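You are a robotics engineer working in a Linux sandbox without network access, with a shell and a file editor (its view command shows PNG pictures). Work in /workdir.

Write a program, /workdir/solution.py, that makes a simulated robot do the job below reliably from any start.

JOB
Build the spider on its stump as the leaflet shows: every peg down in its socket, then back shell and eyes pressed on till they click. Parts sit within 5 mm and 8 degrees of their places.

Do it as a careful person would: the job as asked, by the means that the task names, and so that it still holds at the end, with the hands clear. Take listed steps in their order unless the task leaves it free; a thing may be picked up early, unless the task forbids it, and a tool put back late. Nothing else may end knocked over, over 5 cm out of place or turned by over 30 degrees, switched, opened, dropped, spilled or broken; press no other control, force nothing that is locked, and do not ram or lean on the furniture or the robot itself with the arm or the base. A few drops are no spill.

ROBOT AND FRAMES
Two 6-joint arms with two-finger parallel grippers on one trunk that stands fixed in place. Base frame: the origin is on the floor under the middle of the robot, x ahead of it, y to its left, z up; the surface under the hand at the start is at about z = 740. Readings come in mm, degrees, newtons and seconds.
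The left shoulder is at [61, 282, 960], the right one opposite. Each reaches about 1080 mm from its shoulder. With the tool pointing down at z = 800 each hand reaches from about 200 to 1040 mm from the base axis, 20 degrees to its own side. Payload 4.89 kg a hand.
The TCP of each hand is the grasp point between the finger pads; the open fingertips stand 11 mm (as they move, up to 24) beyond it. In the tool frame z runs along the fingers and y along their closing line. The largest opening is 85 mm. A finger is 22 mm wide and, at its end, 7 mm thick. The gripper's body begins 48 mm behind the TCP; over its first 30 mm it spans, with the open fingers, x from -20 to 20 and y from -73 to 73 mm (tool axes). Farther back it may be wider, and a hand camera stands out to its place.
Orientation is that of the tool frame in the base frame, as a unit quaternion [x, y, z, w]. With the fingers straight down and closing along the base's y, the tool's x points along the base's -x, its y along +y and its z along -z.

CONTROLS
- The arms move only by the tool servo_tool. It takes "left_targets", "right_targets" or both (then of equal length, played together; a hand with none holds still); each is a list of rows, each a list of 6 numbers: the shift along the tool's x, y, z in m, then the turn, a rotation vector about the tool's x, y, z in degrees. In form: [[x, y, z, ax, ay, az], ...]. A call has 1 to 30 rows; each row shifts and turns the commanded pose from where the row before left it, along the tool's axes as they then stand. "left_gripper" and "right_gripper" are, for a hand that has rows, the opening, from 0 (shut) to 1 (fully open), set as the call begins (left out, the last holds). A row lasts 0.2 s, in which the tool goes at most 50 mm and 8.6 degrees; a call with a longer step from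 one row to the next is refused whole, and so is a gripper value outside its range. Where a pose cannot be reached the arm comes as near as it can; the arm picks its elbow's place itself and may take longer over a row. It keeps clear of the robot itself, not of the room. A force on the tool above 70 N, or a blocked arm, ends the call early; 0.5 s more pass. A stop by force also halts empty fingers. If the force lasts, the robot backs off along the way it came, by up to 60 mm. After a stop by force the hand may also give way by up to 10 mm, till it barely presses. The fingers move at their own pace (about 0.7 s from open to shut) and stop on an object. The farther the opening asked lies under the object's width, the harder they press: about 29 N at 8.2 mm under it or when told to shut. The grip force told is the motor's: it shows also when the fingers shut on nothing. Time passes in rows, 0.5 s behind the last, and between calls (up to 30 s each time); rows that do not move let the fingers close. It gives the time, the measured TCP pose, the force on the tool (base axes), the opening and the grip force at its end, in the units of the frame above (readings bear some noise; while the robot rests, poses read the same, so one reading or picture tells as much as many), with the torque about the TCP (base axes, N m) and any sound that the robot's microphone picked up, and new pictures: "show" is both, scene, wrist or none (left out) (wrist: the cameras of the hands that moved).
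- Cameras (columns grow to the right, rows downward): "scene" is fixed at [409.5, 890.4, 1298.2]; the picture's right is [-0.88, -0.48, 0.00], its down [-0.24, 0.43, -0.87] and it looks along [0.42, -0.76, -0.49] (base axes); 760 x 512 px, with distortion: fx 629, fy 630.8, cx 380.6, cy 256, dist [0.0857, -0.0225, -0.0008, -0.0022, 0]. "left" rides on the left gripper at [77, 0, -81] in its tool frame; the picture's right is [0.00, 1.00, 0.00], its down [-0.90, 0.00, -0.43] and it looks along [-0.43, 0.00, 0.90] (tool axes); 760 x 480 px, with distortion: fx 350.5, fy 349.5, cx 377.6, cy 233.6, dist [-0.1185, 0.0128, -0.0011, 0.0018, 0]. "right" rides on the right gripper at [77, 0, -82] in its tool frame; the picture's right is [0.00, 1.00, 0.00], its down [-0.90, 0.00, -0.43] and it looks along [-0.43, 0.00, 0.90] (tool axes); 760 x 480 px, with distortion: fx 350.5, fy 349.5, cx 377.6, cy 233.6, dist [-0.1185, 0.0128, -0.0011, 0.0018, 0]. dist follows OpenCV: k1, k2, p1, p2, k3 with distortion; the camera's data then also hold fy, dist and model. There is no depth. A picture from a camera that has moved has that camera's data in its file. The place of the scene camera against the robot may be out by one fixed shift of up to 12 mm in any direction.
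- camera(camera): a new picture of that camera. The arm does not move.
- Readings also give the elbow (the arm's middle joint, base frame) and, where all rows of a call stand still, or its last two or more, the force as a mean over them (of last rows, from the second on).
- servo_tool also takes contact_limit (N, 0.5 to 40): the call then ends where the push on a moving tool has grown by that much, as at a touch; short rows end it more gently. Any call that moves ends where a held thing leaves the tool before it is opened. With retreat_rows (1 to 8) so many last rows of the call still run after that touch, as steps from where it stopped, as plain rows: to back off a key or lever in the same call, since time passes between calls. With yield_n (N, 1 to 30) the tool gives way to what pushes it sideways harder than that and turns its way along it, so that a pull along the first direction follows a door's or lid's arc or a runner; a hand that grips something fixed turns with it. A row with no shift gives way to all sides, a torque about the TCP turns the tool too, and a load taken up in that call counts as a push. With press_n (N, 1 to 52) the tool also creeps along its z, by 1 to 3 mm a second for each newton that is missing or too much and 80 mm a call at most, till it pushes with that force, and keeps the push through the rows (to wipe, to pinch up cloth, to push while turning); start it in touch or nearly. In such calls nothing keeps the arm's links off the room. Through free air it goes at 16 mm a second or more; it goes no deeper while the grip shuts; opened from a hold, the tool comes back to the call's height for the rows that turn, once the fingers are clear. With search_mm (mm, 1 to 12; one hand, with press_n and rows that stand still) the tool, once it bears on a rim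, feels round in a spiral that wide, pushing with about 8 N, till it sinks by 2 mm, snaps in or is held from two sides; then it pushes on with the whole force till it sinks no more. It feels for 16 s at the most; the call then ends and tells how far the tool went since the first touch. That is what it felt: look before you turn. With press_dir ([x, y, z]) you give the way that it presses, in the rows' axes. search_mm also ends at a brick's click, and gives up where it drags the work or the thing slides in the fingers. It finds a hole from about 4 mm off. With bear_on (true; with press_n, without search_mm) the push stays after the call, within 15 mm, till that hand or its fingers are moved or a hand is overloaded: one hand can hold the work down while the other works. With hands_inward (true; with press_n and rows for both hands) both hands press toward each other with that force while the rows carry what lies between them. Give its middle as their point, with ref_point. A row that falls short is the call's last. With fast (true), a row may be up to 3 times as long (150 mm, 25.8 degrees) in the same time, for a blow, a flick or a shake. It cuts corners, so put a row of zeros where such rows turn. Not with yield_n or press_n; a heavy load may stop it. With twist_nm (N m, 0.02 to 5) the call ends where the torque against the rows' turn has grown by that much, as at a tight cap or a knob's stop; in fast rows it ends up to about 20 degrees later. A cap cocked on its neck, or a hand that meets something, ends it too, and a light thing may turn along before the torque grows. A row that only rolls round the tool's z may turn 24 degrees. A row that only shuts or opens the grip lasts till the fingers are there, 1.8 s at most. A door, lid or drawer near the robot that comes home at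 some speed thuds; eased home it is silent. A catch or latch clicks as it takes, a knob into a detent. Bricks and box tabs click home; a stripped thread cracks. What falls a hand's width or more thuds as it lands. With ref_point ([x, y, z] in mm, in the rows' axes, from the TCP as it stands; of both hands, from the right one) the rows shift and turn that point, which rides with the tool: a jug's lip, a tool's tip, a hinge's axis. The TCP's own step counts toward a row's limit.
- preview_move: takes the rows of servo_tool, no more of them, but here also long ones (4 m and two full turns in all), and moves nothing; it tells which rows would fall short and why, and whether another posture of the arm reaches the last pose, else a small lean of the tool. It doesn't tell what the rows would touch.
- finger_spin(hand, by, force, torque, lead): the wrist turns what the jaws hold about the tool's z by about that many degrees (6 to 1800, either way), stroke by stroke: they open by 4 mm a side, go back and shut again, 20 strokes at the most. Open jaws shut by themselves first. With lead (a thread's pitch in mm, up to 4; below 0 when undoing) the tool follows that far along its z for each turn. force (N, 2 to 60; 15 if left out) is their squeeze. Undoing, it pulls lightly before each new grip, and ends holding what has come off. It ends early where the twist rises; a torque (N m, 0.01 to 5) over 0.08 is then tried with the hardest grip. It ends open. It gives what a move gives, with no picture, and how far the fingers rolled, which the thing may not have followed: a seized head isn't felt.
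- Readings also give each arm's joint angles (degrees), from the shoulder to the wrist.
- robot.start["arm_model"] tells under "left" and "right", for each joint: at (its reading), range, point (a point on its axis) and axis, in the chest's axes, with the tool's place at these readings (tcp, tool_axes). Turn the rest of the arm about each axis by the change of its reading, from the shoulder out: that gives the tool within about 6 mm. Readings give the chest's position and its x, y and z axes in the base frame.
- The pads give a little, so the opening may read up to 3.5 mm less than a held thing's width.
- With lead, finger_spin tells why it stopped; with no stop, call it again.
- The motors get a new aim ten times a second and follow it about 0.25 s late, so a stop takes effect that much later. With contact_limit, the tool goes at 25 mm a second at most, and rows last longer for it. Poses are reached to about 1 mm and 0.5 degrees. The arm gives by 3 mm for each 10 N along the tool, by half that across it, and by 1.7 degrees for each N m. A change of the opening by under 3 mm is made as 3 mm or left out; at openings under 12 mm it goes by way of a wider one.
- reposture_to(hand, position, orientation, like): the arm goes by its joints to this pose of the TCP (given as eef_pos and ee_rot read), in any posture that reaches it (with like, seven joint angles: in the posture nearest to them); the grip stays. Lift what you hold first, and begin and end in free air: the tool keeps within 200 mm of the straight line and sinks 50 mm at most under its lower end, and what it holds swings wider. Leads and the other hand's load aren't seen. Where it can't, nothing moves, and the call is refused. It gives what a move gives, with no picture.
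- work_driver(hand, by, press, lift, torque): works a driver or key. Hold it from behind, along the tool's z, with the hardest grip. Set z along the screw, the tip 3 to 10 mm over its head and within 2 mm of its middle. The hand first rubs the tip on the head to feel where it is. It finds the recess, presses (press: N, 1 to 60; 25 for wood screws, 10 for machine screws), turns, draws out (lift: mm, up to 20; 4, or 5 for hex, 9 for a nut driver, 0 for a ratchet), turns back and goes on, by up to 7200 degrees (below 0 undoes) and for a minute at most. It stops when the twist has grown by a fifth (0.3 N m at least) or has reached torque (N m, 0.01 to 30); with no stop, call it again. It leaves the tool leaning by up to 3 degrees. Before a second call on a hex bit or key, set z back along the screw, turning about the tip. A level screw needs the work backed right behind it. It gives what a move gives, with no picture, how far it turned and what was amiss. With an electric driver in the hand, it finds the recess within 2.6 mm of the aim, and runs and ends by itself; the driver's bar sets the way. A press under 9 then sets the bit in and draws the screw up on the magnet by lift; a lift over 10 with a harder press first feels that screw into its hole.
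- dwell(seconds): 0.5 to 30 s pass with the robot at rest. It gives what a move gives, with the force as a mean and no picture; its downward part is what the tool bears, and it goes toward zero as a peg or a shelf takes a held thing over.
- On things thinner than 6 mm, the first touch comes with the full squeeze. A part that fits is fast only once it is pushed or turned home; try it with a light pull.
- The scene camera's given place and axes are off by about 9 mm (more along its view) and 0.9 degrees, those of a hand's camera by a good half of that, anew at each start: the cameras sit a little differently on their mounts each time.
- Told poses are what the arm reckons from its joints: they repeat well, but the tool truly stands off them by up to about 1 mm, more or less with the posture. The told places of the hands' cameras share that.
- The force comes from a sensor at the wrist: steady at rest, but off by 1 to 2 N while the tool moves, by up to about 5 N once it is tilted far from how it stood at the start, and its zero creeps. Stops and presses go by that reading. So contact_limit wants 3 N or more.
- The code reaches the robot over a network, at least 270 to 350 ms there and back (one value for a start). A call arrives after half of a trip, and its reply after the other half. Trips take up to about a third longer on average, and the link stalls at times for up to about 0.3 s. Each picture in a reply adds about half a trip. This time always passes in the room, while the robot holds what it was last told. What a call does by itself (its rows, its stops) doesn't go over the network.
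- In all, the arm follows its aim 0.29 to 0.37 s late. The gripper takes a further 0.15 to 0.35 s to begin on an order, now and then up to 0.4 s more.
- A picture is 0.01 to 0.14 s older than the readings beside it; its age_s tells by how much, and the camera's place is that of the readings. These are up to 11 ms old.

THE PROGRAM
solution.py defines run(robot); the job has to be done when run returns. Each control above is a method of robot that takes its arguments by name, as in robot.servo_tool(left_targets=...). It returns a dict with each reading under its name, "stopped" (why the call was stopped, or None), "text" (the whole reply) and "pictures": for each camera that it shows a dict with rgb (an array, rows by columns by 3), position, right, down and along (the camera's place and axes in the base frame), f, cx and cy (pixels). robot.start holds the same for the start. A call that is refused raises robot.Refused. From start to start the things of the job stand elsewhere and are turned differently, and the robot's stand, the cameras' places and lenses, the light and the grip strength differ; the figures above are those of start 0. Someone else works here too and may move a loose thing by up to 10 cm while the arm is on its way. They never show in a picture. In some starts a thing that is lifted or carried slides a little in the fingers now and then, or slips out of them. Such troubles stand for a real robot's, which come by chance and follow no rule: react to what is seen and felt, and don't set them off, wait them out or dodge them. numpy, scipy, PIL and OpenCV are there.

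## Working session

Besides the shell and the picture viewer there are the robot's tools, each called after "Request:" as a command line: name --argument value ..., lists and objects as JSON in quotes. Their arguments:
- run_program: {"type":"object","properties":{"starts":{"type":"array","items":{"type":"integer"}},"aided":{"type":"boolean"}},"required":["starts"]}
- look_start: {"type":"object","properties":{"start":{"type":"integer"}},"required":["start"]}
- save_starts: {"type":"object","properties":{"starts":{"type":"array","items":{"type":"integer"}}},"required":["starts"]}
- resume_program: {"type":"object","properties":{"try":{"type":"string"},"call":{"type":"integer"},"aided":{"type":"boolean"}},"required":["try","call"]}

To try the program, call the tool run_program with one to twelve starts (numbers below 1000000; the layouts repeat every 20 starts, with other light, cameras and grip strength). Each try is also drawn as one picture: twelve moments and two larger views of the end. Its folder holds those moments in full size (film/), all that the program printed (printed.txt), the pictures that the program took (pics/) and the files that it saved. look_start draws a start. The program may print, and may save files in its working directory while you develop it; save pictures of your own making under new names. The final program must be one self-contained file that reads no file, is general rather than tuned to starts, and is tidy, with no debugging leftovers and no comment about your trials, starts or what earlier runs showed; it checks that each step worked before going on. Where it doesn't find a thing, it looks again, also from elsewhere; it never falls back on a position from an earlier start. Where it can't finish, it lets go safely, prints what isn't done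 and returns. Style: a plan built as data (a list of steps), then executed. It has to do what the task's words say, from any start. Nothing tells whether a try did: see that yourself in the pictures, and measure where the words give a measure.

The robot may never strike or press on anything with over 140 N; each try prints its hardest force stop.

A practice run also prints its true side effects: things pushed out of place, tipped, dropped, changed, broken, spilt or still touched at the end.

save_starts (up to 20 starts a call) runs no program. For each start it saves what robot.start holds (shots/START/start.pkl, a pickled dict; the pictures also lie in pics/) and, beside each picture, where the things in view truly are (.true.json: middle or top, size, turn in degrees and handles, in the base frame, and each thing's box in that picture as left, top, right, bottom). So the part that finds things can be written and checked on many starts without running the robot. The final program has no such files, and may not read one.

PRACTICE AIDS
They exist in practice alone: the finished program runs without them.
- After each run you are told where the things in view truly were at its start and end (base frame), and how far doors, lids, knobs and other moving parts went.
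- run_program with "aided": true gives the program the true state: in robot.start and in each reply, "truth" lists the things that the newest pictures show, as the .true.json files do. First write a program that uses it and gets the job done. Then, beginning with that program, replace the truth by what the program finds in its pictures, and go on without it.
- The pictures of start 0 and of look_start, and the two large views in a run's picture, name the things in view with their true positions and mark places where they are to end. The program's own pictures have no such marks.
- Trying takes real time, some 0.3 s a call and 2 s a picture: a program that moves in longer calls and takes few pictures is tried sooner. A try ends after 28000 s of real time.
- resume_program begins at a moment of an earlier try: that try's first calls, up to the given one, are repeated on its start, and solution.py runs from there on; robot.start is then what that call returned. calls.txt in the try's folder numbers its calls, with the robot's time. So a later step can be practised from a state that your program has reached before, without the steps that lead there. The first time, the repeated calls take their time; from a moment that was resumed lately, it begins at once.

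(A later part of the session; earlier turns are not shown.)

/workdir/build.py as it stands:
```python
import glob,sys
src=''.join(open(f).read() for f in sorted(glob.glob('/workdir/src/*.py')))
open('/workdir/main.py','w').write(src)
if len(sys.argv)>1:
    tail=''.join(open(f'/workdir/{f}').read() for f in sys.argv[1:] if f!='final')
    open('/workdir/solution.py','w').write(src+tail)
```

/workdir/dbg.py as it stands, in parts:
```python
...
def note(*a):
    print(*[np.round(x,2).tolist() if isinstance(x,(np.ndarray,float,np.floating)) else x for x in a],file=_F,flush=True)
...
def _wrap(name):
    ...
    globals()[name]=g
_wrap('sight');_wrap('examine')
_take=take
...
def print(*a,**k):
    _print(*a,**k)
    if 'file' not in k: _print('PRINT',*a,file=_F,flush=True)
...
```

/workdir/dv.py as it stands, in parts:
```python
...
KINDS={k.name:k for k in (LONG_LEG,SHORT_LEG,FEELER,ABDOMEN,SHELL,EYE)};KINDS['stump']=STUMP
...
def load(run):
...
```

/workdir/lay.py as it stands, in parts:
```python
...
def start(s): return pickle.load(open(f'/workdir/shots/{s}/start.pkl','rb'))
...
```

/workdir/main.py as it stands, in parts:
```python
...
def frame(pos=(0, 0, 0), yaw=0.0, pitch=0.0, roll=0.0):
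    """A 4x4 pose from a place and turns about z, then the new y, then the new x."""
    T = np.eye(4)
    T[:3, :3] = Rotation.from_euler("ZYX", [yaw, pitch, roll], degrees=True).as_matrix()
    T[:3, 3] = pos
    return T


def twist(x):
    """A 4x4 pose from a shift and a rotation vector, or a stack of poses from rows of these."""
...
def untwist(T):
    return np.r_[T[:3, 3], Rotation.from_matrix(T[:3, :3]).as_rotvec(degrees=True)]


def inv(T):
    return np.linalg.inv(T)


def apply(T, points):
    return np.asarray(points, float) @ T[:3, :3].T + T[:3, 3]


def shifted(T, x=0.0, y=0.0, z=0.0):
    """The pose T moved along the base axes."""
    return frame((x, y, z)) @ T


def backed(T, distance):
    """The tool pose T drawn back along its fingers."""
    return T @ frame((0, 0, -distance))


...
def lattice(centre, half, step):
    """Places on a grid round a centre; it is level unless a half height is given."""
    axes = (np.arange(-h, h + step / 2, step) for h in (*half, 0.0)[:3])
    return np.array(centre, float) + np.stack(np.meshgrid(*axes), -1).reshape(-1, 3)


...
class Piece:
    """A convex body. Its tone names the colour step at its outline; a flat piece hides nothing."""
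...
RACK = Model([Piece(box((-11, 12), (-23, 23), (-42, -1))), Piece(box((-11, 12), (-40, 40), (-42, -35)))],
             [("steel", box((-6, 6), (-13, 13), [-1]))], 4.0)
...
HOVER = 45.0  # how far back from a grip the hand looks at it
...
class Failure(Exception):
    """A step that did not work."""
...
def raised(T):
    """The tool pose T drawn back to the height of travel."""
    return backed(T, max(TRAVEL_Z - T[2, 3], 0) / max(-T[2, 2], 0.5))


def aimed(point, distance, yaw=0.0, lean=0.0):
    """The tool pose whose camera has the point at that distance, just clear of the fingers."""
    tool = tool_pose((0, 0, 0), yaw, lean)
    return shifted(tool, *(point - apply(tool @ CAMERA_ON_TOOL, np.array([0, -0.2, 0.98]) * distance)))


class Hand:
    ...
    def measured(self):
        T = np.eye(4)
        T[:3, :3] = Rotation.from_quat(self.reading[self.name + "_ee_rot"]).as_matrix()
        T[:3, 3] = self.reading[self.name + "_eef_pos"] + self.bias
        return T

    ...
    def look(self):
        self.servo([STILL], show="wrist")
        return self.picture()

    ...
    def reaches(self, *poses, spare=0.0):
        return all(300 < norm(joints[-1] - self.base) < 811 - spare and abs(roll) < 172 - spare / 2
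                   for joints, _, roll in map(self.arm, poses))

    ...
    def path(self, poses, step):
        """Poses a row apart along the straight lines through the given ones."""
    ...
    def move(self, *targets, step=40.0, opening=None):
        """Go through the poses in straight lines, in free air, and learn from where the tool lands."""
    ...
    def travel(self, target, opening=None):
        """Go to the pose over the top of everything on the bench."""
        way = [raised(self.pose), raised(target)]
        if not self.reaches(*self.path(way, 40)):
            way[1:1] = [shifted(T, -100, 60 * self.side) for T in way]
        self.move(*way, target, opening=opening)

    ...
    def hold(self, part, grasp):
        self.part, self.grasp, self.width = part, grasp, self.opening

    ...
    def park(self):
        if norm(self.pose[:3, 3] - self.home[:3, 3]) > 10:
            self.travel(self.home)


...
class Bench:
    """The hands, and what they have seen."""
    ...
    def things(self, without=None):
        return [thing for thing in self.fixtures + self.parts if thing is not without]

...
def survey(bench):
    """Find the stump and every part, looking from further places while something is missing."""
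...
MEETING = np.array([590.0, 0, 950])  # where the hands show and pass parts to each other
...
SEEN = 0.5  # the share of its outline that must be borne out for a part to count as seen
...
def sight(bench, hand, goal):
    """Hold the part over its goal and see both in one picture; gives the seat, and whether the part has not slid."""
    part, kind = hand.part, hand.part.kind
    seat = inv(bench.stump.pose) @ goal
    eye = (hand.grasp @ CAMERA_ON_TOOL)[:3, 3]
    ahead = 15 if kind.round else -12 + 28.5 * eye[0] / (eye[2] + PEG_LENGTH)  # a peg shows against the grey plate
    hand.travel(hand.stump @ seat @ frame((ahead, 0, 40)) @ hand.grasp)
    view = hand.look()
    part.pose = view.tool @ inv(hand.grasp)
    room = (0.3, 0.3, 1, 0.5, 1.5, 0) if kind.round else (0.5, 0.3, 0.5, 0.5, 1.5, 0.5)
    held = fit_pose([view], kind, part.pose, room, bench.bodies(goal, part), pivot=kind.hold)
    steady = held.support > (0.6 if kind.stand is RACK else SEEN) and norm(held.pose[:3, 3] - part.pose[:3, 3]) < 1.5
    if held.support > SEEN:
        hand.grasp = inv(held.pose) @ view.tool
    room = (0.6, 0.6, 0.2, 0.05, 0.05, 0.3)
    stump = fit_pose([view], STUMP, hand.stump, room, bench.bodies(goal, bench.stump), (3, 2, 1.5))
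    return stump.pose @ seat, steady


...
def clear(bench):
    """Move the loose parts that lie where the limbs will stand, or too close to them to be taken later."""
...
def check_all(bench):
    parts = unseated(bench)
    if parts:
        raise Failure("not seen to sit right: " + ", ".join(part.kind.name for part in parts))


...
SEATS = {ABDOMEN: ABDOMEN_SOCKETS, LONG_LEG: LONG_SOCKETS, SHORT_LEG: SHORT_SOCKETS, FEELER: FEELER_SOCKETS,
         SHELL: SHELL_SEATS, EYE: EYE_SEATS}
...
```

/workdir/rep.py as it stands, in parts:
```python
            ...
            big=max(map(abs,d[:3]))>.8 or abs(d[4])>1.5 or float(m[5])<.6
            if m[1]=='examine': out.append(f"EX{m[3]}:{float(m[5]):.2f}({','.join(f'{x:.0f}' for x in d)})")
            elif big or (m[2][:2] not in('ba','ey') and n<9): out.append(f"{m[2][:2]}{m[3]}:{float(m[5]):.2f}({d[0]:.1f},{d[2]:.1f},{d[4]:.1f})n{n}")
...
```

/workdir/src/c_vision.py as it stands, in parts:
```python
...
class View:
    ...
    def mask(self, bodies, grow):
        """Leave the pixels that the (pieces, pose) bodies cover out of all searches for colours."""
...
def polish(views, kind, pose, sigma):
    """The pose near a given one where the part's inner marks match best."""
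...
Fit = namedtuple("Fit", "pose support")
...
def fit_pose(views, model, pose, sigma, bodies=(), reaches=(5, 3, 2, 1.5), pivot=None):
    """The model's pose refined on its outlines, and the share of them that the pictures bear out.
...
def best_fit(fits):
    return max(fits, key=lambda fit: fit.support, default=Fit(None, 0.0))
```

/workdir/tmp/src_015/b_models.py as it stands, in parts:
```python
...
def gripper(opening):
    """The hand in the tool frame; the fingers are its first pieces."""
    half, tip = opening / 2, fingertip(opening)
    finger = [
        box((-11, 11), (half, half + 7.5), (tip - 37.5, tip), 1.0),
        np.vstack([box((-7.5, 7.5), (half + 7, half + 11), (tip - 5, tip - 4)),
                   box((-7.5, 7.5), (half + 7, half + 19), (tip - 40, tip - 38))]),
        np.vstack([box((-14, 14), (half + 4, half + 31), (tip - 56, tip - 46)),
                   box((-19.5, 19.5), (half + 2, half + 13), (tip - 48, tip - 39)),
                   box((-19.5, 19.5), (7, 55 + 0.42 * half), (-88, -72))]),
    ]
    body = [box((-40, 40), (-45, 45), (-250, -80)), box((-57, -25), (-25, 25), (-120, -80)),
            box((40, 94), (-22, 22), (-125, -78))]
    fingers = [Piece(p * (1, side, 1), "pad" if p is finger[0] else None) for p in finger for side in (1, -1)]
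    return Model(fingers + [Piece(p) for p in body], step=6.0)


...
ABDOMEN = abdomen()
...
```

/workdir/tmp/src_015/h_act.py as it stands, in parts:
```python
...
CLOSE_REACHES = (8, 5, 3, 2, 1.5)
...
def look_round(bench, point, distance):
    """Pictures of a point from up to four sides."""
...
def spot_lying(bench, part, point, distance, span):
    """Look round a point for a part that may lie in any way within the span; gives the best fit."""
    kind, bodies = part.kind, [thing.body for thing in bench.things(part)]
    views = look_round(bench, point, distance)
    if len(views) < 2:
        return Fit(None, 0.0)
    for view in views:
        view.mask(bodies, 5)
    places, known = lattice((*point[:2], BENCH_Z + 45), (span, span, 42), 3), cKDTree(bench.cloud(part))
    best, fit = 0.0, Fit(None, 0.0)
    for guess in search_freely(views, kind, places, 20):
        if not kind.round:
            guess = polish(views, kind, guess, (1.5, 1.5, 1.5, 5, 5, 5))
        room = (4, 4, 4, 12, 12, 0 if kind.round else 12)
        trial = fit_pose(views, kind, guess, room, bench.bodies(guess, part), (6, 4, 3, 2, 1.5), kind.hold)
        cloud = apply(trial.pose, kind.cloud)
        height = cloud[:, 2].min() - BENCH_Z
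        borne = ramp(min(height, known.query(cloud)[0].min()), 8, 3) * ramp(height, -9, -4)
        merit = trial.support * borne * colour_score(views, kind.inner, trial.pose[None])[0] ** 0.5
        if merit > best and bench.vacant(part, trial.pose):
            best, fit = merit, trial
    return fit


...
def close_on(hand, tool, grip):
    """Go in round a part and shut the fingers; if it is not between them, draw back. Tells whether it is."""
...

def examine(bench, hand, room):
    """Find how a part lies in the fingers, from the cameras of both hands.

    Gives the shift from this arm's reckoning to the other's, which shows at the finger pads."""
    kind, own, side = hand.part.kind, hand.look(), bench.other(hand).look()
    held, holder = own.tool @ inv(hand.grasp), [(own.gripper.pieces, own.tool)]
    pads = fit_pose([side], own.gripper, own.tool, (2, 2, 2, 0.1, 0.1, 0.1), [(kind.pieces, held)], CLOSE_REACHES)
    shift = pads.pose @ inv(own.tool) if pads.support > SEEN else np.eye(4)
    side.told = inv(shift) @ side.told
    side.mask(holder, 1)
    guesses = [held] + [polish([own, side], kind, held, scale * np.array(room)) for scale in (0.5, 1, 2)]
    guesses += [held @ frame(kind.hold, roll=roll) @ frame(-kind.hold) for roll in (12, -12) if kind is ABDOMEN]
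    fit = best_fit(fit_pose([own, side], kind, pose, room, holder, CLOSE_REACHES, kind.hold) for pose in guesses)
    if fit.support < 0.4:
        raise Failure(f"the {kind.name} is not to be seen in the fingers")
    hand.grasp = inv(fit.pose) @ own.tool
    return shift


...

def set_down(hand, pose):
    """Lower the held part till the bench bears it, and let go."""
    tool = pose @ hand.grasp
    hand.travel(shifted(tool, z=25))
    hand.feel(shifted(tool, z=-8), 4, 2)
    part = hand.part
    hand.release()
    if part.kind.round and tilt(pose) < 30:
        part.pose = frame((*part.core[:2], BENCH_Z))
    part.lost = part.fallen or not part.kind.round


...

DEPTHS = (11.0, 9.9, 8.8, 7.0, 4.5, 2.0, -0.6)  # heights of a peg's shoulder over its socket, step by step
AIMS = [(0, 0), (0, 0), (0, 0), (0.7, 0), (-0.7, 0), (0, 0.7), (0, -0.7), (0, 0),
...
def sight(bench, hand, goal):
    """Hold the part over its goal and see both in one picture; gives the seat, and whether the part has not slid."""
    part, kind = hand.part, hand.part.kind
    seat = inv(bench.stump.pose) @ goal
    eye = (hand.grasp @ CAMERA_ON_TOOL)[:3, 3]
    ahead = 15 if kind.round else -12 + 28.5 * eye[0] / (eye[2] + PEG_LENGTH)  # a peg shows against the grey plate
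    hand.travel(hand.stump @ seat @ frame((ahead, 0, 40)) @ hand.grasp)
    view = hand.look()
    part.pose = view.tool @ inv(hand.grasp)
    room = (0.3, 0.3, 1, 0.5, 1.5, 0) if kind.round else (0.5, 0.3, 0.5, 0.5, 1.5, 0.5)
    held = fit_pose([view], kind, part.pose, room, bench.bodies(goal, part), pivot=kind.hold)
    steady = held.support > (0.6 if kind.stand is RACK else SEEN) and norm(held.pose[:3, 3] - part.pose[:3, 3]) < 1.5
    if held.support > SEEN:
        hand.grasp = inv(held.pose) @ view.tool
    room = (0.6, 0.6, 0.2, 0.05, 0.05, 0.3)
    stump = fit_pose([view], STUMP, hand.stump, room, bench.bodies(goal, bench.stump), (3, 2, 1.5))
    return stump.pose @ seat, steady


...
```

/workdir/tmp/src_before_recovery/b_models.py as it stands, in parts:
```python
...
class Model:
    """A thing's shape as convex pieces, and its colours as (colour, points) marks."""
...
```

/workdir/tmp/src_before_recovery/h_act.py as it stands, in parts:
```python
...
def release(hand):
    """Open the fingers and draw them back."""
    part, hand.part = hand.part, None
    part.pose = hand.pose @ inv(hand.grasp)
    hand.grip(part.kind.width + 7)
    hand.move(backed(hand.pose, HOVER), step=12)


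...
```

```bash
cd /workdir; python3 - <<'E'
p='src/h_act.py';s=open(p).read()
old=s[s.index("def examine("):s.index("def set_down(")]
new='''def side_look(bench, hand, room):
    """The pose of the part in this hand's fingers, as the other hand's camera has it."""
    kind, view, tool = hand.part.kind, bench.other(hand).look(), hand.measured()
    held, holder = tool @ inv(hand.grasp), [(gripper(round(hand.opening)).pieces, tool)]
    view.mask(holder, 1)
    guesses = [held] + [polish([view], kind, held, scale * np.array(room)) for scale in (0.5, 1, 2)]
    fit = best_fit(fit_pose([view], kind, pose, room, holder, CLOSE_REACHES, kind.hold) for pose in guesses)
    if fit.support < 0.4:
        raise Failure(f"the {kind.name} is not to be seen in the fingers")
    return fit.pose


def inspect(bench, hand):
    """Find how a pegged part lies in the fingers: its tilt from the side, then its place from the hand's own camera."""
    kind, other = hand.part.kind, bench.other(hand)
    pivot, play = frame(kind.hold), 6 if kind is ABDOMEN else 0.5  # a bar cannot turn between the pads, a ball can
    pose = frame(MEETING, roll=-45 * hand.side) @ inv(pivot)
    hand.travel(pose @ hand.grasp)
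    other.travel(aimed(apply(pose, kind.hold * (1, 1, 0.3)), 210, 90 * hand.side, 15), 85)
    view, seen = hand.look(), side_look(bench, hand, (4, 2, 4, 1 + play, 8, 1 + play))
    other.park()
    held = view.tool @ inv(hand.grasp) @ pivot
    x, _, z, _, pitch, _ = untwist(inv(held) @ seen @ pivot)
    guesses = [held @ twist((x + shift, 0, z, 0, pitch, 0)) @ frame(yaw=yaw, roll=roll) @ inv(pivot)
               for shift in (0, -2, 2) for yaw, roll, _ in lattice((0, 0, 0), (play // 6 * 8,) * 2, 8)]
    fit = best_fit(fit_pose([view], kind, guess, (2, 0.3, 0.5, play, 0.2, play), pivot=kind.hold) for guess in guesses)
    hand.grasp = inv(fit.pose) @ view.tool


def pass_on(bench, choice):
    """Pass the held part to the other hand; gives that hand's choice."""
    giver, then = choice.hand, choice.then
    taker, grip = then.hand, then.grip
    giver.travel(shifted(giver.pose, *(MEETING - giver.pose[:3, 3])))
    giver.move(choice.goal @ choice.grip.grasp)
    taker.travel(backed(choice.goal @ grip.grasp, 2 * HOVER), grip.opening)
    for _ in range(3):
        pose = side_look(bench, giver, (3, 3, 3, 6, 6, 6))
        giver.grasp = inv(pose) @ giver.measured()
        taker.move(backed(pose @ grip.grasp, 2 * HOVER))
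        if close_on(taker, pose @ grip.grasp, grip):
            taker.hold(choice.part, grip.grasp)
            giver.release(8)
            giver.move(backed(giver.pose, HOVER))
            giver.park()
            return then
    taker.park()
    raise Failure(f"the {choice.part.kind.name} could not be passed to the other hand")


'''
s=s.replace(old,new)
old='''    hand.travel(hand.stump @ seat @ frame((ahead, 0, 40)) @ hand.grasp)
'''
new='''    tools = [hand.stump @ seat @ frame((x, 0, 40)) @ hand.grasp for x in (ahead, 0)]
    hand.travel(tools[not hand.reaches(tools[0], raised(tools[0]), spare=3)])
'''
assert old in s;s=s.replace(old,new)
old='''    kind, bodies = part.kind, [thing.body for thing in bench.things(part)]
    views = look_round(bench, point, distance)
    if len(views) < 2:
        return Fit(None, 0.0)
    for view in views:
        view.mask(bodies, 5)
'''
new='''    kind, views = part.kind, look_round(bench, point, distance)
    if len(views) < 2:
        return Fit(None, 0.0)
    for view in views:  # nothing else has the colour of a round part
        view.mask([thing.body for thing in bench.things(part) if thing.kind is kind or not kind.round], 5)
'''
assert old in s;s=s.replace(old,new)
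s=s.replace("DEPTHS = (11.0, 9.9, 8.8, 7.0, 4.5, 2.0, -0.6)  # heights of a peg's shoulder over its socket, step by step","DEPTHS = (11.0, 9.9, 8.8, 7.0, 4.5, 2.0, -0.6, -2.5)  # heights of a peg's shoulder over its socket, step by step")
open(p,'w').write(s)
p='src/b_models.py';s=open(p).read()
s=s.replace('''    fingers = [Piece(p * (1, side, 1), "pad" if p is finger[0] else None) for p in finger for side in (1, -1)]
    return Model(fingers + [Piece(p) for p in body], step=6.0)''','''    return Model([Piece(p) for p in [p * (1, side, 1) for p in finger for side in (1, -1)] + body], step=6.0)''')
open(p,'w').write(s)
p='dbg.py';s=open(p).read()
s=s.replace("_wrap('examine')","_wrap('inspect')")
open(p,'w').write(s)
E
sed -i "s/m\[1\]=='examine'/m[1] in('examine','inspect')/" rep.py; python3 build.py
python3 - <<'E'
import re,glob,numpy as np
# force at the last step of full probes
F=[]
for f in glob.glob('/workdir/runs/015*/dev.txt'):
    L=open(f).read().split('\n');blk=[]
    for l in L:
        if l.startswith('      probe'): blk.append(eval(re.findall(r'\[.*?\]',l)[1])[2])
        else:
            if len(blk)==10: F.append(blk[-1]-blk[2] if False else blk[-1]-blk[1])
            blk=[]
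print(len(F),np.percentile(F,[0,10,25,50,75,90,100]).round(1))
E
```

```text
90 [-1.1  0.3  1.   2.1  2.6  3.2  5.1]
```

```bash
cd /workdir; python3 - <<'E'
p='src/h_act.py';s=open(p).read()
s=s.replace("DEPTHS = (11.0, 9.9, 8.8, 7.0, 4.5, 2.0, -0.6, -2.5)","DEPTHS = (11.0, 9.9, 8.8, 7.0, 4.5, 2.0, -0.6)")
old=s[s.index("def inspect("):s.index("def pass_on(")]
new='''def inspect(bench, hand):
    """Find how a pegged part lies in the fingers: its tilt from the side, then its place from the hand's camera."""
    kind, other, pivot = hand.part.kind, bench.other(hand), frame(hand.part.kind.hold)
    rolls = (0, 10, -10) if kind is ABDOMEN else (0,)  # a bar cannot roll between the pads
    play = 0.5 + max(rolls) / 2
    pose = frame(MEETING, roll=-45 * hand.side) @ inv(pivot)
    hand.travel(pose @ hand.grasp)
    other.travel(aimed(apply(pose, kind.hold * (1, 1, 0.3)), 210, 90 * hand.side, 15), 85)
    view, seen = hand.look(), side_look(bench, hand, (4, 2, 4, 2 * play, 8, 2 * play))
    other.park()
    held = view.tool @ inv(hand.grasp) @ pivot
    x, _, z, _, pitch, _ = untwist(inv(held) @ seen @ pivot)
    guesses = [held @ twist((x + dx, 0, z, roll, pitch, 0)) @ inv(pivot) for dx in (0, -2, 2) for roll in rolls]
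    room = (2, 0.3, 0.5, play, 0.2, play)
    hand.grasp = inv(best_fit(fit_pose([view], kind, T, room, pivot=kind.hold) for T in guesses).pose) @ view.tool


'''
s=s.replace(old,new)
s=s.replace("steady = held.support > (0.6 if kind.stand is RACK else SEEN)","steady = held.support > (0.63 if kind.stand is RACK else SEEN)")
open(p,'w').write(s)
E
python3 build.py; cat > t42.py <<'E'
from dv import *
import main,types
rng=np.random.default_rng(1)
for run in ('014_start2','014_start5','014_start8'):
  log=load(run)
  for k,e in enumerate(log):
    if 'holder' not in e: continue
    T,w,g,kn=e['holder'];K=KINDS[kn];pv=frame(K.hold)
    if K.round: continue
    out=[]
    for t in range(4):
        d=np.zeros(6) if t==0 else np.array([rng.normal()*2,0,rng.uniform(-3,8),rng.normal()*7*(K is ABDOMEN),rng.normal()*5,0])
        own=view(log,k-1);side=view(log,k)
        mk=lambda v:types.SimpleNamespace(look=lambda:v,travel=lambda *a:0,park=lambda:0,side=1,measured=lambda:own.tool,opening=w,part=types.SimpleNamespace(kind=K),grasp=pv@inv(twist(d))@inv(pv)@g)
        h,o=mk(own),mk(side);b=types.SimpleNamespace(other=lambda x:o)
        try: inspect(b,h);r=g@inv(h.grasp);tip=np.array((0,0,-11.5));out.append((*(apply(r,tip)-tip),*untwist(r)[3:5]))
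        except Failure: out.append((9,)*5)
    print(run[-1],kn[:5],*[np.round(o,1) for o in out])
E
python3 t42.py
```

```text
2 long  [ 0.   0.   1.2  0.  -0. ] [-0.1  0.   1.4  0.   0. ] [ 0.1  0.1  1.1  0.1 -0.1] [ 0.   0.   1.2  0.  -0.1]
2 short [-0.3  0.1  0.8 -0.  -0.4] [-0.5  0.1  0.9 -0.1 -0. ] [-1.   0.   1.4  0.   0. ] [-0.3  0.1  0.8 -0.  -0.2]
2 feele [-0.3 -0.   1.  -0.   0.4] [-0.5 -0.   1.2 -0.   0.6] [0.1 0.1 0.2 0.  0.1] [-0.3  0.   0.9 -0.   0.5]
2 abdom [ 0.2  0.1 -0.   0.1  0.1] [ 0.1  0.1  0.1 -0.   0.2] [0.2 0.1 0.  0.1 0.2] [0.1 0.1 0.1 0.1 0.2]
5 long  [ 0.  -0.1  0.1 -0.1 -0.1] [ 0.  -0.1  0.1 -0.1 -0.1] [ 0.1 -0.1 -0.  -0.1 -0.1] [ 0.  -0.1  0.2 -0.1 -0.1]
5 short [-0.2 -0.1  0.4 -0.  -0.6] [-0.1 -0.1  0.3 -0.  -0.6] [-0.2 -0.1  0.5 -0.  -0.6] [-0.3 -0.1  0.7 -0.  -0.5]
5 feele [ 0.4 -0.2  0.7 -0.1 -2.7] [ 0.4 -0.3  0.6 -0.1 -2.6] [ 0.3 -0.2  0.8 -0.1 -2.4] [ 0.4 -0.3  0.5 -0.1 -2.6]
5 abdom [ 0.1 -0.   0.   0.1  0.4] [ 0.1 -0.   0.   0.1  0.3] [ 0.1 -0.   0.   0.1  0.3] [ 0.2 -0.  -0.   0.1  0.2]
8 long  [ 0.6 -0.1 -1.6 -0.   0. ] [ 0.8 -0.1 -1.3 -0.1 -0. ] [ 0.8 -0.1 -1.3 -0.1  0. ] [ 0.8 -0.1 -1.4 -0.1  0. ]
8 short [ 1.2 -0.3 -1.3 -0.1 -0.3] [ 1.4 -0.3 -1.5 -0.1 -0.7] [ 1.3 -0.3 -1.4 -0.1 -0.6] [ 1.4 -0.3 -1.6 -0.1 -0.6]
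8 feele [-0.   0.2 -0.2  0.1  0.2] [-0.4  0.2  0.1  0.1 -0. ] [-0.2  0.2  0.   0.1  0.3] [ 0.1  0.2 -0.3  0.1  0.2]
8 abdom [ 0.3  0.1 -0.2  0.1  0.1] [ 0.2  0.1 -0.1  0.1  0.1] [-0.4 -0.2  0.4 -0.2  0.5] [ 0.2  0.1 -0.1  0.2  0.1]
```

```bash
cd /workdir; cat >> dbg.py <<'E'
_close_on=close_on
def close_on(hand,tool,grip):
    _g=hand.grip;first=[1]
    def g(o):
        r=_g(o)
        if o==0:
            note('   CLOSE',hand.name,'want',grip.width,'got',r,'off',untwist(inv(tool)@hand.measured()))
            if abs(r-grip.width)>=3: hand.look()
        return r
    hand.grip=g
    try: return _close_on(hand,tool,grip)
    finally: del hand.grip
E
cat > exp6.py <<'E'
_sight=sight;_DROPPED=set();_RNG=[None]
def sight(bench,hand,goal):
    k=hand.part.kind
    if k not in _DROPPED:
        _DROPPED.add(k);f=_RNG[0].uniform(0.1,1.15)
        way=hand.path([raised(hand.pose),raised(goal@hand.grasp)],10)
        hand.travel(way[int(min(f,1)*(len(way)-1))])
        if f>1: hand.move(goal@frame((10,0,40))@hand.grasp)
        note('DROP',k.name,f,apply(hand.pose@inv(hand.grasp),k.hold))
        hand.grip(hand.width+9);hand.grip(0)
    return _sight(bench,hand,goal)
def _run(robot):
    global SPARE_TRIES
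    SPARE_TRIES=4
    bench=Bench(robot);survey(bench);clear(bench);_RNG[0]=rng=np.random.default_rng(int(abs(robot.start['left_eef_pos'][0])*10))
    for kind in SEATS:
        SEATS[kind]=[SEATS[kind][rng.integers(len(SEATS[kind]))]]
        try: fit(bench,kind);print('FITTED',kind.name)
        except Failure as e:
            print('GIVEN UP',kind.name,e)
            for h in bench.hands:
                if h.part: h.part=None;h.grip(60)
            for p in bench.parts: p.lost=False
    check_all(bench)
E
python3 build.py dbg.py exp6.py
```

```text
(no output)
```

Request:
run_program --starts '[0,1,2,3,4,5]'

```text
start 0: the program ran to its end; ended at 1807 s after 575 calls; force stops 0; side effects: none; picture: runs/016_start0/film.png
truly, at the start (base frame, mm): long spider leg middle [832.0, 396.0, 783.0], turned 0.0 degrees; long spider leg middle [832.0, 486.0, 783.0], turned 0.0 degrees; long spider leg middle [832.0, -144.0, 783.0], turned 0.0 degrees; long spider leg middle [832.0, -234.0, 783.0], turned 0.0 degrees; short spider leg middle [823.0, 351.0, 779.0], turned 0.0 degrees; short spider leg middle [823.0, 441.0, 779.0], turned 0.0 degrees; short spider leg middle [823.0, -99.0, 779.0], turned 0.0 degrees; short spider leg middle [823.0, -189.0, 779.0], turned 0.0 degrees; spider feeler middle [803.0, 306.0, 775.0], turned 0.0 degrees; spider feeler middle [803.0, -54.0, 775.0], turned 0.0 degrees; spider abdomen middle [824.0, 556.0, 794.0], turned 0.0 degrees; back shell middle [688.0, -291.0, 755.0], turned -36.0 degrees; spider eye middle [953.0, -306.0, 748.0], turned -24.0 degrees; spider eye middle [887.0, 5.0, 748.0], turned -48.0 degrees
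truly, at the end (base frame, mm): long spider leg middle [764.0, 71.0, 783.0], turned -138.0 degrees; long spider leg middle [832.0, 486.0, 783.0], turned 0.0 degrees; long spider leg middle [832.0, -144.0, 783.0], turned 0.0 degrees; long spider leg middle [832.0, -234.0, 783.0], turned 0.0 degrees; short spider leg middle [780.0, 186.0, 763.0], turned -103.0 degrees; short spider leg middle [823.0, 441.0, 779.0], turned 0.0 degrees; short spider leg middle [823.0, -99.0, 779.0], turned 0.0 degrees; short spider leg middle [823.0, -189.0, 779.0], turned 0.0 degrees; spider feeler middle [730.0, 107.0, 775.0], turned -174.0 degrees; spider feeler middle [803.0, -54.0, 775.0], turned 0.0 degrees; spider abdomen middle [1026.0, 443.0, 758.0], turned -118.0 degrees; back shell middle [825.0, 126.0, 804.0], turned -47.0 degrees; spider eye middle [953.0, -306.0, 748.0], turned -24.0 degrees; spider eye middle [779.0, 113.0, 807.0], turned -74.0 degrees; spider leaflet middle [1155.0, 125.0, 873.0], turned -89.0 degrees; shipping label middle [765.0, -708.0, 815.0], turned -90.0 degrees
Trying again: the abdomen has slipped out of the fingers.
Trying again: the abdomen is not to be seen.
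Trying again: the abdomen is not to be seen.
Trying again: no hand can get at the abdomen.
Trying again: no hand can get at the abdomen.
GIVEN UP abdomen the tries are used up
Trying again: the long leg has slipped out of the fingers.
FITTED long leg
Trying again: the short leg has slipped out of the fingers.
Trying again: no hand can get at the short leg.
Trying again: no hand can get at the short leg.
Trying again: no hand can get at the short leg.
Trying again: no hand can get at the short leg.
GIVEN UP short leg the tries are used up
Trying again: the feeler has slipped out of the fingers.
Trying again: the feeler has slipped out of the fingers.
FITTED feeler
Trying again: the back shell has slipped out of the fingers.
FITTED back shell
Trying again: the eye has slipped out of the fingers.
Trying again: the eye would not click on.
FITTED eye

start 1: the program ran to its end; ended at 1380 s after 487 calls; force stops 0; side effects: none; picture: runs/016_start1/film.png
truly, at the start (base frame, mm): long spider leg middle [832.0, 296.0, 783.0], turned 0.0 degrees; long spider leg middle [832.0, 386.0, 783.0], turned 0.0 degrees; long spider leg middle [832.0, -244.0, 783.0], turned 0.0 degrees; long spider leg middle [832.0, -334.0, 783.0], turned 0.0 degrees; short spider leg middle [823.0, 251.0, 779.0], turned 0.0 degrees; short spider leg middle [823.0, 341.0, 779.0], turned 0.0 degrees; short spider leg middle [823.0, -199.0, 779.0], turned 0.0 degrees; short spider leg middle [823.0, -289.0, 779.0], turned 0.0 degrees; spider feeler middle [803.0, 206.0, 775.0], turned 0.0 degrees; spider feeler middle [803.0, -154.0, 775.0], turned 0.0 degrees; spider abdomen middle [824.0, 456.0, 794.0], turned 0.0 degrees; back shell middle [635.0, -386.0, 755.0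], turned 32.0 degrees; spider eye middle [817.0, -424.0, 748.0], turned -104.0 degrees; spider eye middle [987.0, -342.0, 748.0], turned -24.0 degrees
truly, at the end (base frame, mm): long spider leg middle [832.0, 296.0, 783.0], turned 0.0 degrees; long spider leg middle [832.0, 386.0, 783.0], turned 0.0 degrees; long spider leg middle [832.0, -244.0, 783.0], turned 0.0 degrees; long spider leg middle [763.0, -134.0, 745.0], turned -128.0 degrees; short spider leg middle [883.0, 277.0, 744.0], turned 141.0 degrees; short spider leg middle [823.0, 341.0, 779.0], turned 0.0 degrees; short spider leg middle [823.0, -199.0, 779.0], turned 0.0 degrees; short spider leg middle [823.0, -289.0, 779.0], turned 0.0 degrees; spider feeler middle [803.0, 206.0, 775.0], turned 0.0 degrees; spider feeler middle [730.0, 46.0, 775.0], turned 174.0 degrees; spider abdomen middle [887.0, 182.0, 760.0], turned -127.0 degrees; back shell middle [825.0, 26.0, 804.0], turned 135.0 degrees; spider eye middle [510.0, -328.0, 747.0], turned 166.0 degrees; spider eye middle [987.0, -342.0, 748.0], turned -24.0 degrees; spider leaflet middle [1024.0, 124.0, 873.0], turned -89.0 degrees
Trying again: the abdomen has slipped out of the fingers.
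Trying again: no hand can get at the abdomen.
Trying again: no hand can get at the abdomen.
Trying again: no hand can get at the abdomen.
Trying again: no hand can get at the abdomen.
GIVEN UP abdomen the tries are used up
Trying again: the long leg has slipped out of the fingers.
Trying again: no hand can get at the long leg.
Trying again: no hand can get at the long leg.
Trying again: no hand can get at the long leg.
Trying again: no hand can get at the long leg.
GIVEN UP long leg the tries are used up
Trying again: the short leg has slipped out of the fingers.
Trying again: no hand can get at the short leg.
Trying again: no hand can get at the short leg.
Trying again: no hand can get at the short leg.
Trying again: no hand can get at the short leg.
GIVEN UP short leg the tries are used up
Trying again: the feeler has slipped out of the fingers.
FITTED feeler
Trying again: the back shell has slipped out of the fingers.
FITTED back shell
Trying again: the eye has slipped out of the fingers.
Trying again: the eye is not to be seen.
Trying again: the eye is not to be seen.
Trying again: the eye is not to be seen.
Trying again: the eye is not to be seen.
GIVEN UP eye the tries are used up

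start 2: the program ran to its end; ended at 1932 s after 620 calls; force stops 0; side effects: none; picture: runs/016_start2/film.png
truly, at the start (base frame, mm): long spider leg middle [832.0, 196.0, 783.0], turned 0.0 degrees; long spider leg middle [832.0, 286.0, 783.0], turned 0.0 degrees; long spider leg middle [832.0, -344.0, 783.0], turned 0.0 degrees; long spider leg middle [832.0, -434.0, 783.0], turned 0.0 degrees; short spider leg middle [823.0, 151.0, 779.0], turned 0.0 degrees; short spider leg middle [823.0, 241.0, 779.0], turned 0.0 degrees; short spider leg middle [823.0, -299.0, 779.0], turned 0.0 degrees; short spider leg middle [823.0, -389.0, 779.0], turned 0.0 degrees; spider feeler middle [803.0, 106.0, 775.0], turned 0.0 degrees; spider feeler middle [803.0, -254.0, 775.0], turned 0.0 degrees; spider abdomen middle [824.0, 356.0, 794.0], turned 0.0 degrees; back shell middle [1039.0, -476.0, 755.0], turned 176.0 degrees; spider eye middle [840.0, -474.0, 748.0], turned 84.0 degrees; spider eye middle [898.0, -208.0, 748.0], turned -85.0 degrees
truly, at the end (base frame, mm): long spider leg middle [832.0, 196.0, 783.0], turned 0.0 degrees; long spider leg middle [832.0, 286.0, 783.0], turned 0.0 degrees; long spider leg middle [764.0, -19.0, 783.0], turned 138.0 degrees; short spider leg middle [823.0, 151.0, 779.0], turned 0.0 degrees; short spider leg middle [823.0, 241.0, 779.0], turned 0.0 degrees; short spider leg middle [845.0, -4.0, 779.0], turned 74.0 degrees; spider feeler middle [803.0, 108.0, 775.0], turned 5.0 degrees; spider feeler middle [730.0, -54.0, 775.0], turned 174.0 degrees; spider abdomen middle [998.0, 25.0, 762.0], turned 159.0 degrees; back shell middle [825.0, -74.0, 804.0], turned 86.0 degrees; spider eye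 middle [840.0, -474.0, 748.0], turned 84.0 degrees; spider eye middle [779.0, -62.0, 807.0], turned 97.0 degrees; spider leaflet middle [1112.0, -95.0, 873.0], turned -100.0 degrees
Trying again: the abdomen has slipped out of the fingers.
Trying again: the abdomen is not to be seen.
Trying again: the abdomen is not to be seen.
Trying again: the abdomen is not to be seen.
Trying again: the abdomen is not to be seen.
GIVEN UP abdomen the tries are used up
Trying again: the long leg has slipped out of the fingers.
FITTED long leg
Trying again: the short leg has slipped out of the fingers.
FITTED short leg
Trying again: the feeler has slipped out of the fingers.
FITTED feeler
Trying again: the back shell has slipped out of the fingers.
FITTED back shell
Trying again: the eye has slipped out of the fingers.
FITTED eye

start 3: the program ran to its end; ended at 1790 s after 551 calls; force stops 0; side effects: none; picture: runs/016_start3/film.png
truly, at the start (base frame, mm): long spider leg middle [832.0, 246.0, 783.0], turned 0.0 degrees; long spider leg middle [832.0, 336.0, 783.0], turned 0.0 degrees; long spider leg middle [832.0, -294.0, 783.0], turned 0.0 degrees; long spider leg middle [832.0, -384.0, 783.0], turned 0.0 degrees; short spider leg middle [823.0, 201.0, 779.0], turned 0.0 degrees; short spider leg middle [823.0, 291.0, 779.0], turned 0.0 degrees; short spider leg middle [823.0, -249.0, 779.0], turned 0.0 degrees; short spider leg middle [823.0, -339.0, 779.0], turned 0.0 degrees; spider feeler middle [803.0, 156.0, 775.0], turned 0.0 degrees; spider feeler middle [803.0, -204.0, 775.0], turned 0.0 degrees; spider abdomen middle [824.0, 406.0, 794.0], turned 0.0 degrees; back shell middle [607.0, -411.0, 755.0], turned -131.0 degrees; spider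 eye middle [681.0, -369.0, 748.0], turned -111.0 degrees; spider eye middle [870.0, -522.0, 748.0], turned 150.0 degrees
truly, at the end (base frame, mm): long spider leg middle [832.0, 246.0, 783.0], turned 0.0 degrees; long spider leg middle [832.0, 336.0, 783.0], turned 0.0 degrees; long spider leg middle [832.0, -294.0, 783.0], turned 0.0 degrees; long spider leg middle [914.0, -113.0, 745.0], turned -58.0 degrees; short spider leg middle [874.0, 145.0, 744.0], turned 79.0 degrees; short spider leg middle [823.0, 291.0, 779.0], turned 0.0 degrees; short spider leg middle [823.0, -249.0, 779.0], turned 0.0 degrees; spider feeler middle [803.0, 157.0, 775.0], turned 4.0 degrees; spider feeler middle [730.0, -5.0, 775.0], turned 174.0 degrees; spider abdomen middle [891.0, -25.0, 793.0], turned 0.0 degrees; back shell middle [825.0, -24.0, 804.0], turned -134.0 degrees; spider eye middle [718.0, -234.0, 748.0], turned -90.0 degrees; spider eye middle [779.0, -12.0, 807.0], turned -128.0 degrees; spider leaflet middle [1082.0, -69.0, 873.0], turned -94.0 degrees
Trying again: the abdomen has slipped out of the fingers.
FITTED abdomen
Trying again: the long leg has slipped out of the fingers.
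Trying again: no hand can get at the long leg.
Trying again: no hand can get at the long leg.
Trying again: no hand can get at the long leg.
Trying again: no hand can get at the long leg.
GIVEN UP long leg the tries are used up
Trying again: the short leg has slipped out of the fingers.
Trying again: the short leg is not to be seen.
Trying again: the short leg is not to be seen.
Trying again: the short leg is not to be seen.
Trying again: the short leg is not to be seen.
GIVEN UP short leg the tries are used up
Trying again: the feeler has slipped out of the fingers.
FITTED feeler
Trying again: the back shell has slipped out of the fingers.
FITTED back shell
Trying again: the eye has slipped out of the fingers.
FITTED eye

start 4: the program ran to its end; ended at 2247 s after 661 calls; force stops 0; side effects: none; picture: runs/016_start4/film.png
truly, at the start (base frame, mm): long spider leg middle [832.0, 396.0, 783.0], turned 0.0 degrees; long spider leg middle [832.0, 486.0, 783.0], turned 0.0 degrees; long spider leg middle [832.0, -144.0, 783.0], turned 0.0 degrees; long spider leg middle [832.0, -234.0, 783.0], turned 0.0 degrees; short spider leg middle [823.0, 351.0, 779.0], turned 0.0 degrees; short spider leg middle [823.0, 441.0, 779.0], turned 0.0 degrees; short spider leg middle [823.0, -99.0, 779.0], turned 0.0 degrees; short spider leg middle [823.0, -189.0, 779.0], turned 0.0 degrees; spider feeler middle [803.0, 306.0, 775.0], turned 0.0 degrees; spider feeler middle [803.0, -54.0, 775.0], turned 0.0 degrees; spider abdomen middle [824.0, 556.0, 794.0], turned 0.0 degrees; back shell middle [685.0, -85.0, 755.0], turned -69.0 degrees; spider eye middle [875.0, -358.0, 748.0], turned 151.0 degrees; spider eye middle [1097.0, -310.0, 748.0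], turned -64.0 degrees
truly, at the end (base frame, mm): long spider leg middle [920.0, 307.0, 745.0], turned 42.0 degrees; long spider leg middle [832.0, 486.0, 783.0], turned 0.0 degrees; long spider leg middle [832.0, -144.0, 783.0], turned 0.0 degrees; long spider leg middle [832.0, -234.0, 783.0], turned 0.0 degrees; short spider leg middle [981.0, 21.0, 744.0], turned -102.0 degrees; short spider leg middle [823.0, 441.0, 779.0], turned 0.0 degrees; short spider leg middle [823.0, -99.0, 779.0], turned 0.0 degrees; short spider leg middle [823.0, -189.0, 779.0], turned 0.0 degrees; spider feeler middle [629.0, 475.0, 744.0], turned -169.0 degrees; spider feeler middle [803.0, -54.0, 775.0], turned 0.0 degrees; spider abdomen middle [916.0, 109.0, 761.0], turned -173.0 degrees; back shell middle [679.0, -139.0, 755.0], turned -68.0 degrees; spider eye middle [810.0, -115.0, 748.0], turned 158.0 degrees; spider eye middle [1097.0, -310.0, 748.0], turned -64.0 degrees; spider leaflet middle [1116.0, 63.0, 873.0], turned -93.0 degrees; glue bottle middle [1210.0, -294.0, 827.0], turned -80.0 degrees
Trying again: the abdomen has slipped out of the fingers.
Trying again: the abdomen is not to be seen.
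Trying again: the abdomen is not to be seen.
Trying again: the abdomen is not to be seen.
Trying again: the abdomen is not to be seen.
GIVEN UP abdomen the tries are used up
Trying again: the long leg has slipped out of the fingers.
Trying again: no hand can get at the long leg.
Trying again: no hand can get at the long leg.
Trying again: no hand can get at the long leg.
Trying again: no hand can get at the long leg.
GIVEN UP long leg the tries are used up
Trying again: the short leg has slipped out of the fingers.
Trying again: the short leg is not to be seen.
Trying again: the short leg is not to be seen.
Trying again: the short leg is not to be seen.
Trying again: the short leg is not to be seen.
GIVEN UP short leg the tries are used up
Trying again: the feeler has slipped out of the fingers.
Trying again: no hand can get at the feeler.
Trying again: no hand can get at the feeler.
Trying again: no hand can get at the feeler.
Trying again: no hand can get at the feeler.
GIVEN UP feeler the tries are used up
GIVEN UP back shell the tries are used up
Trying again: the eye has slipped out of the fingers.
Trying again: no hand can get at the eye.
Trying again: no hand can get at the eye.
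Trying again: no hand can get at the eye.
Trying again: no hand can get at the eye.
GIVEN UP eye the tries are used up

start 5: the program ran to its end; ended at 1328 s after 427 calls; force stops 0; side effects: none; picture: runs/016_start5/film.png
truly, at the start (base frame, mm): long spider leg middle [832.0, 296.0, 783.0], turned 0.0 degrees; long spider leg middle [832.0, 386.0, 783.0], turned 0.0 degrees; long spider leg middle [832.0, -244.0, 783.0], turned 0.0 degrees; long spider leg middle [832.0, -334.0, 783.0], turned 0.0 degrees; short spider leg middle [823.0, 251.0, 779.0], turned 0.0 degrees; short spider leg middle [823.0, 341.0, 779.0], turned 0.0 degrees; short spider leg middle [823.0, -199.0, 779.0], turned 0.0 degrees; short spider leg middle [823.0, -289.0, 779.0], turned 0.0 degrees; spider feeler middle [803.0, 206.0, 775.0], turned 0.0 degrees; spider feeler middle [803.0, -154.0, 775.0], turned 0.0 degrees; spider abdomen middle [824.0, 456.0, 794.0], turned 0.0 degrees; back shell middle [731.0, -442.0, 755.0], turned 73.0 degrees; spider eye middle [741.0, -327.0, 748.0], turned -69.0 degrees; spider eye middle [946.0, -310.0, 748.0], turned -149.0 degrees
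truly, at the end (base frame, mm): long spider leg middle [832.0, 296.0, 783.0], turned 0.0 degrees; long spider leg middle [832.0, 386.0, 783.0], turned 0.0 degrees; long spider leg middle [832.0, -244.0, 783.0], turned 0.0 degrees; long spider leg middle [764.0, 81.0, 783.0], turned 138.0 degrees; short spider leg middle [869.0, 61.0, 746.0], turned 121.0 degrees; short spider leg middle [823.0, 341.0, 779.0], turned 0.0 degrees; short spider leg middle [823.0, -199.0, 779.0], turned 0.0 degrees; short spider leg middle [823.0, -289.0, 779.0], turned 0.0 degrees; spider feeler middle [803.0, 204.0, 775.0], turned -5.0 degrees; spider feeler middle [730.0, 46.0, 775.0], turned 173.0 degrees; spider abdomen middle [844.0, 301.0, 761.0], turned -84.0 degrees; back shell middle [825.0, 26.0, 804.0], turned -177.0 degrees; spider eye middle [779.0, 38.0, 807.0], turned 63.0 degrees; spider eye middle [946.0, -310.0, 748.0], turned -149.0 degrees; spider leaflet middle [1127.0, 37.0, 873.0], turned -99.0 degrees
Trying again: the abdomen has slipped out of the fingers.
Trying again: no hand can get at the abdomen.
Trying again: no hand can get at the abdomen.
Trying again: no hand can get at the abdomen.
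Trying again: no hand can get at the abdomen.
GIVEN UP abdomen the tries are used up
Trying again: the long leg has slipped out of the fingers.
Trying again: the long leg has slipped out of the fingers.
FITTED long leg
Trying again: the short leg has slipped out of the fingers.
Trying again: no hand can get at the short leg.
Trying again: no hand can get at the short leg.
Trying again: no hand can get at the short leg.
Trying again: no hand can get at the short leg.
GIVEN UP short leg the tries are used up
Trying again: the feeler has slipped out of the fingers.
FITTED feeler
Trying again: the back shell has slipped out of the fingers.
FITTED back shell
Trying again: the eye has slipped out of the fingers.
FITTED eye
```

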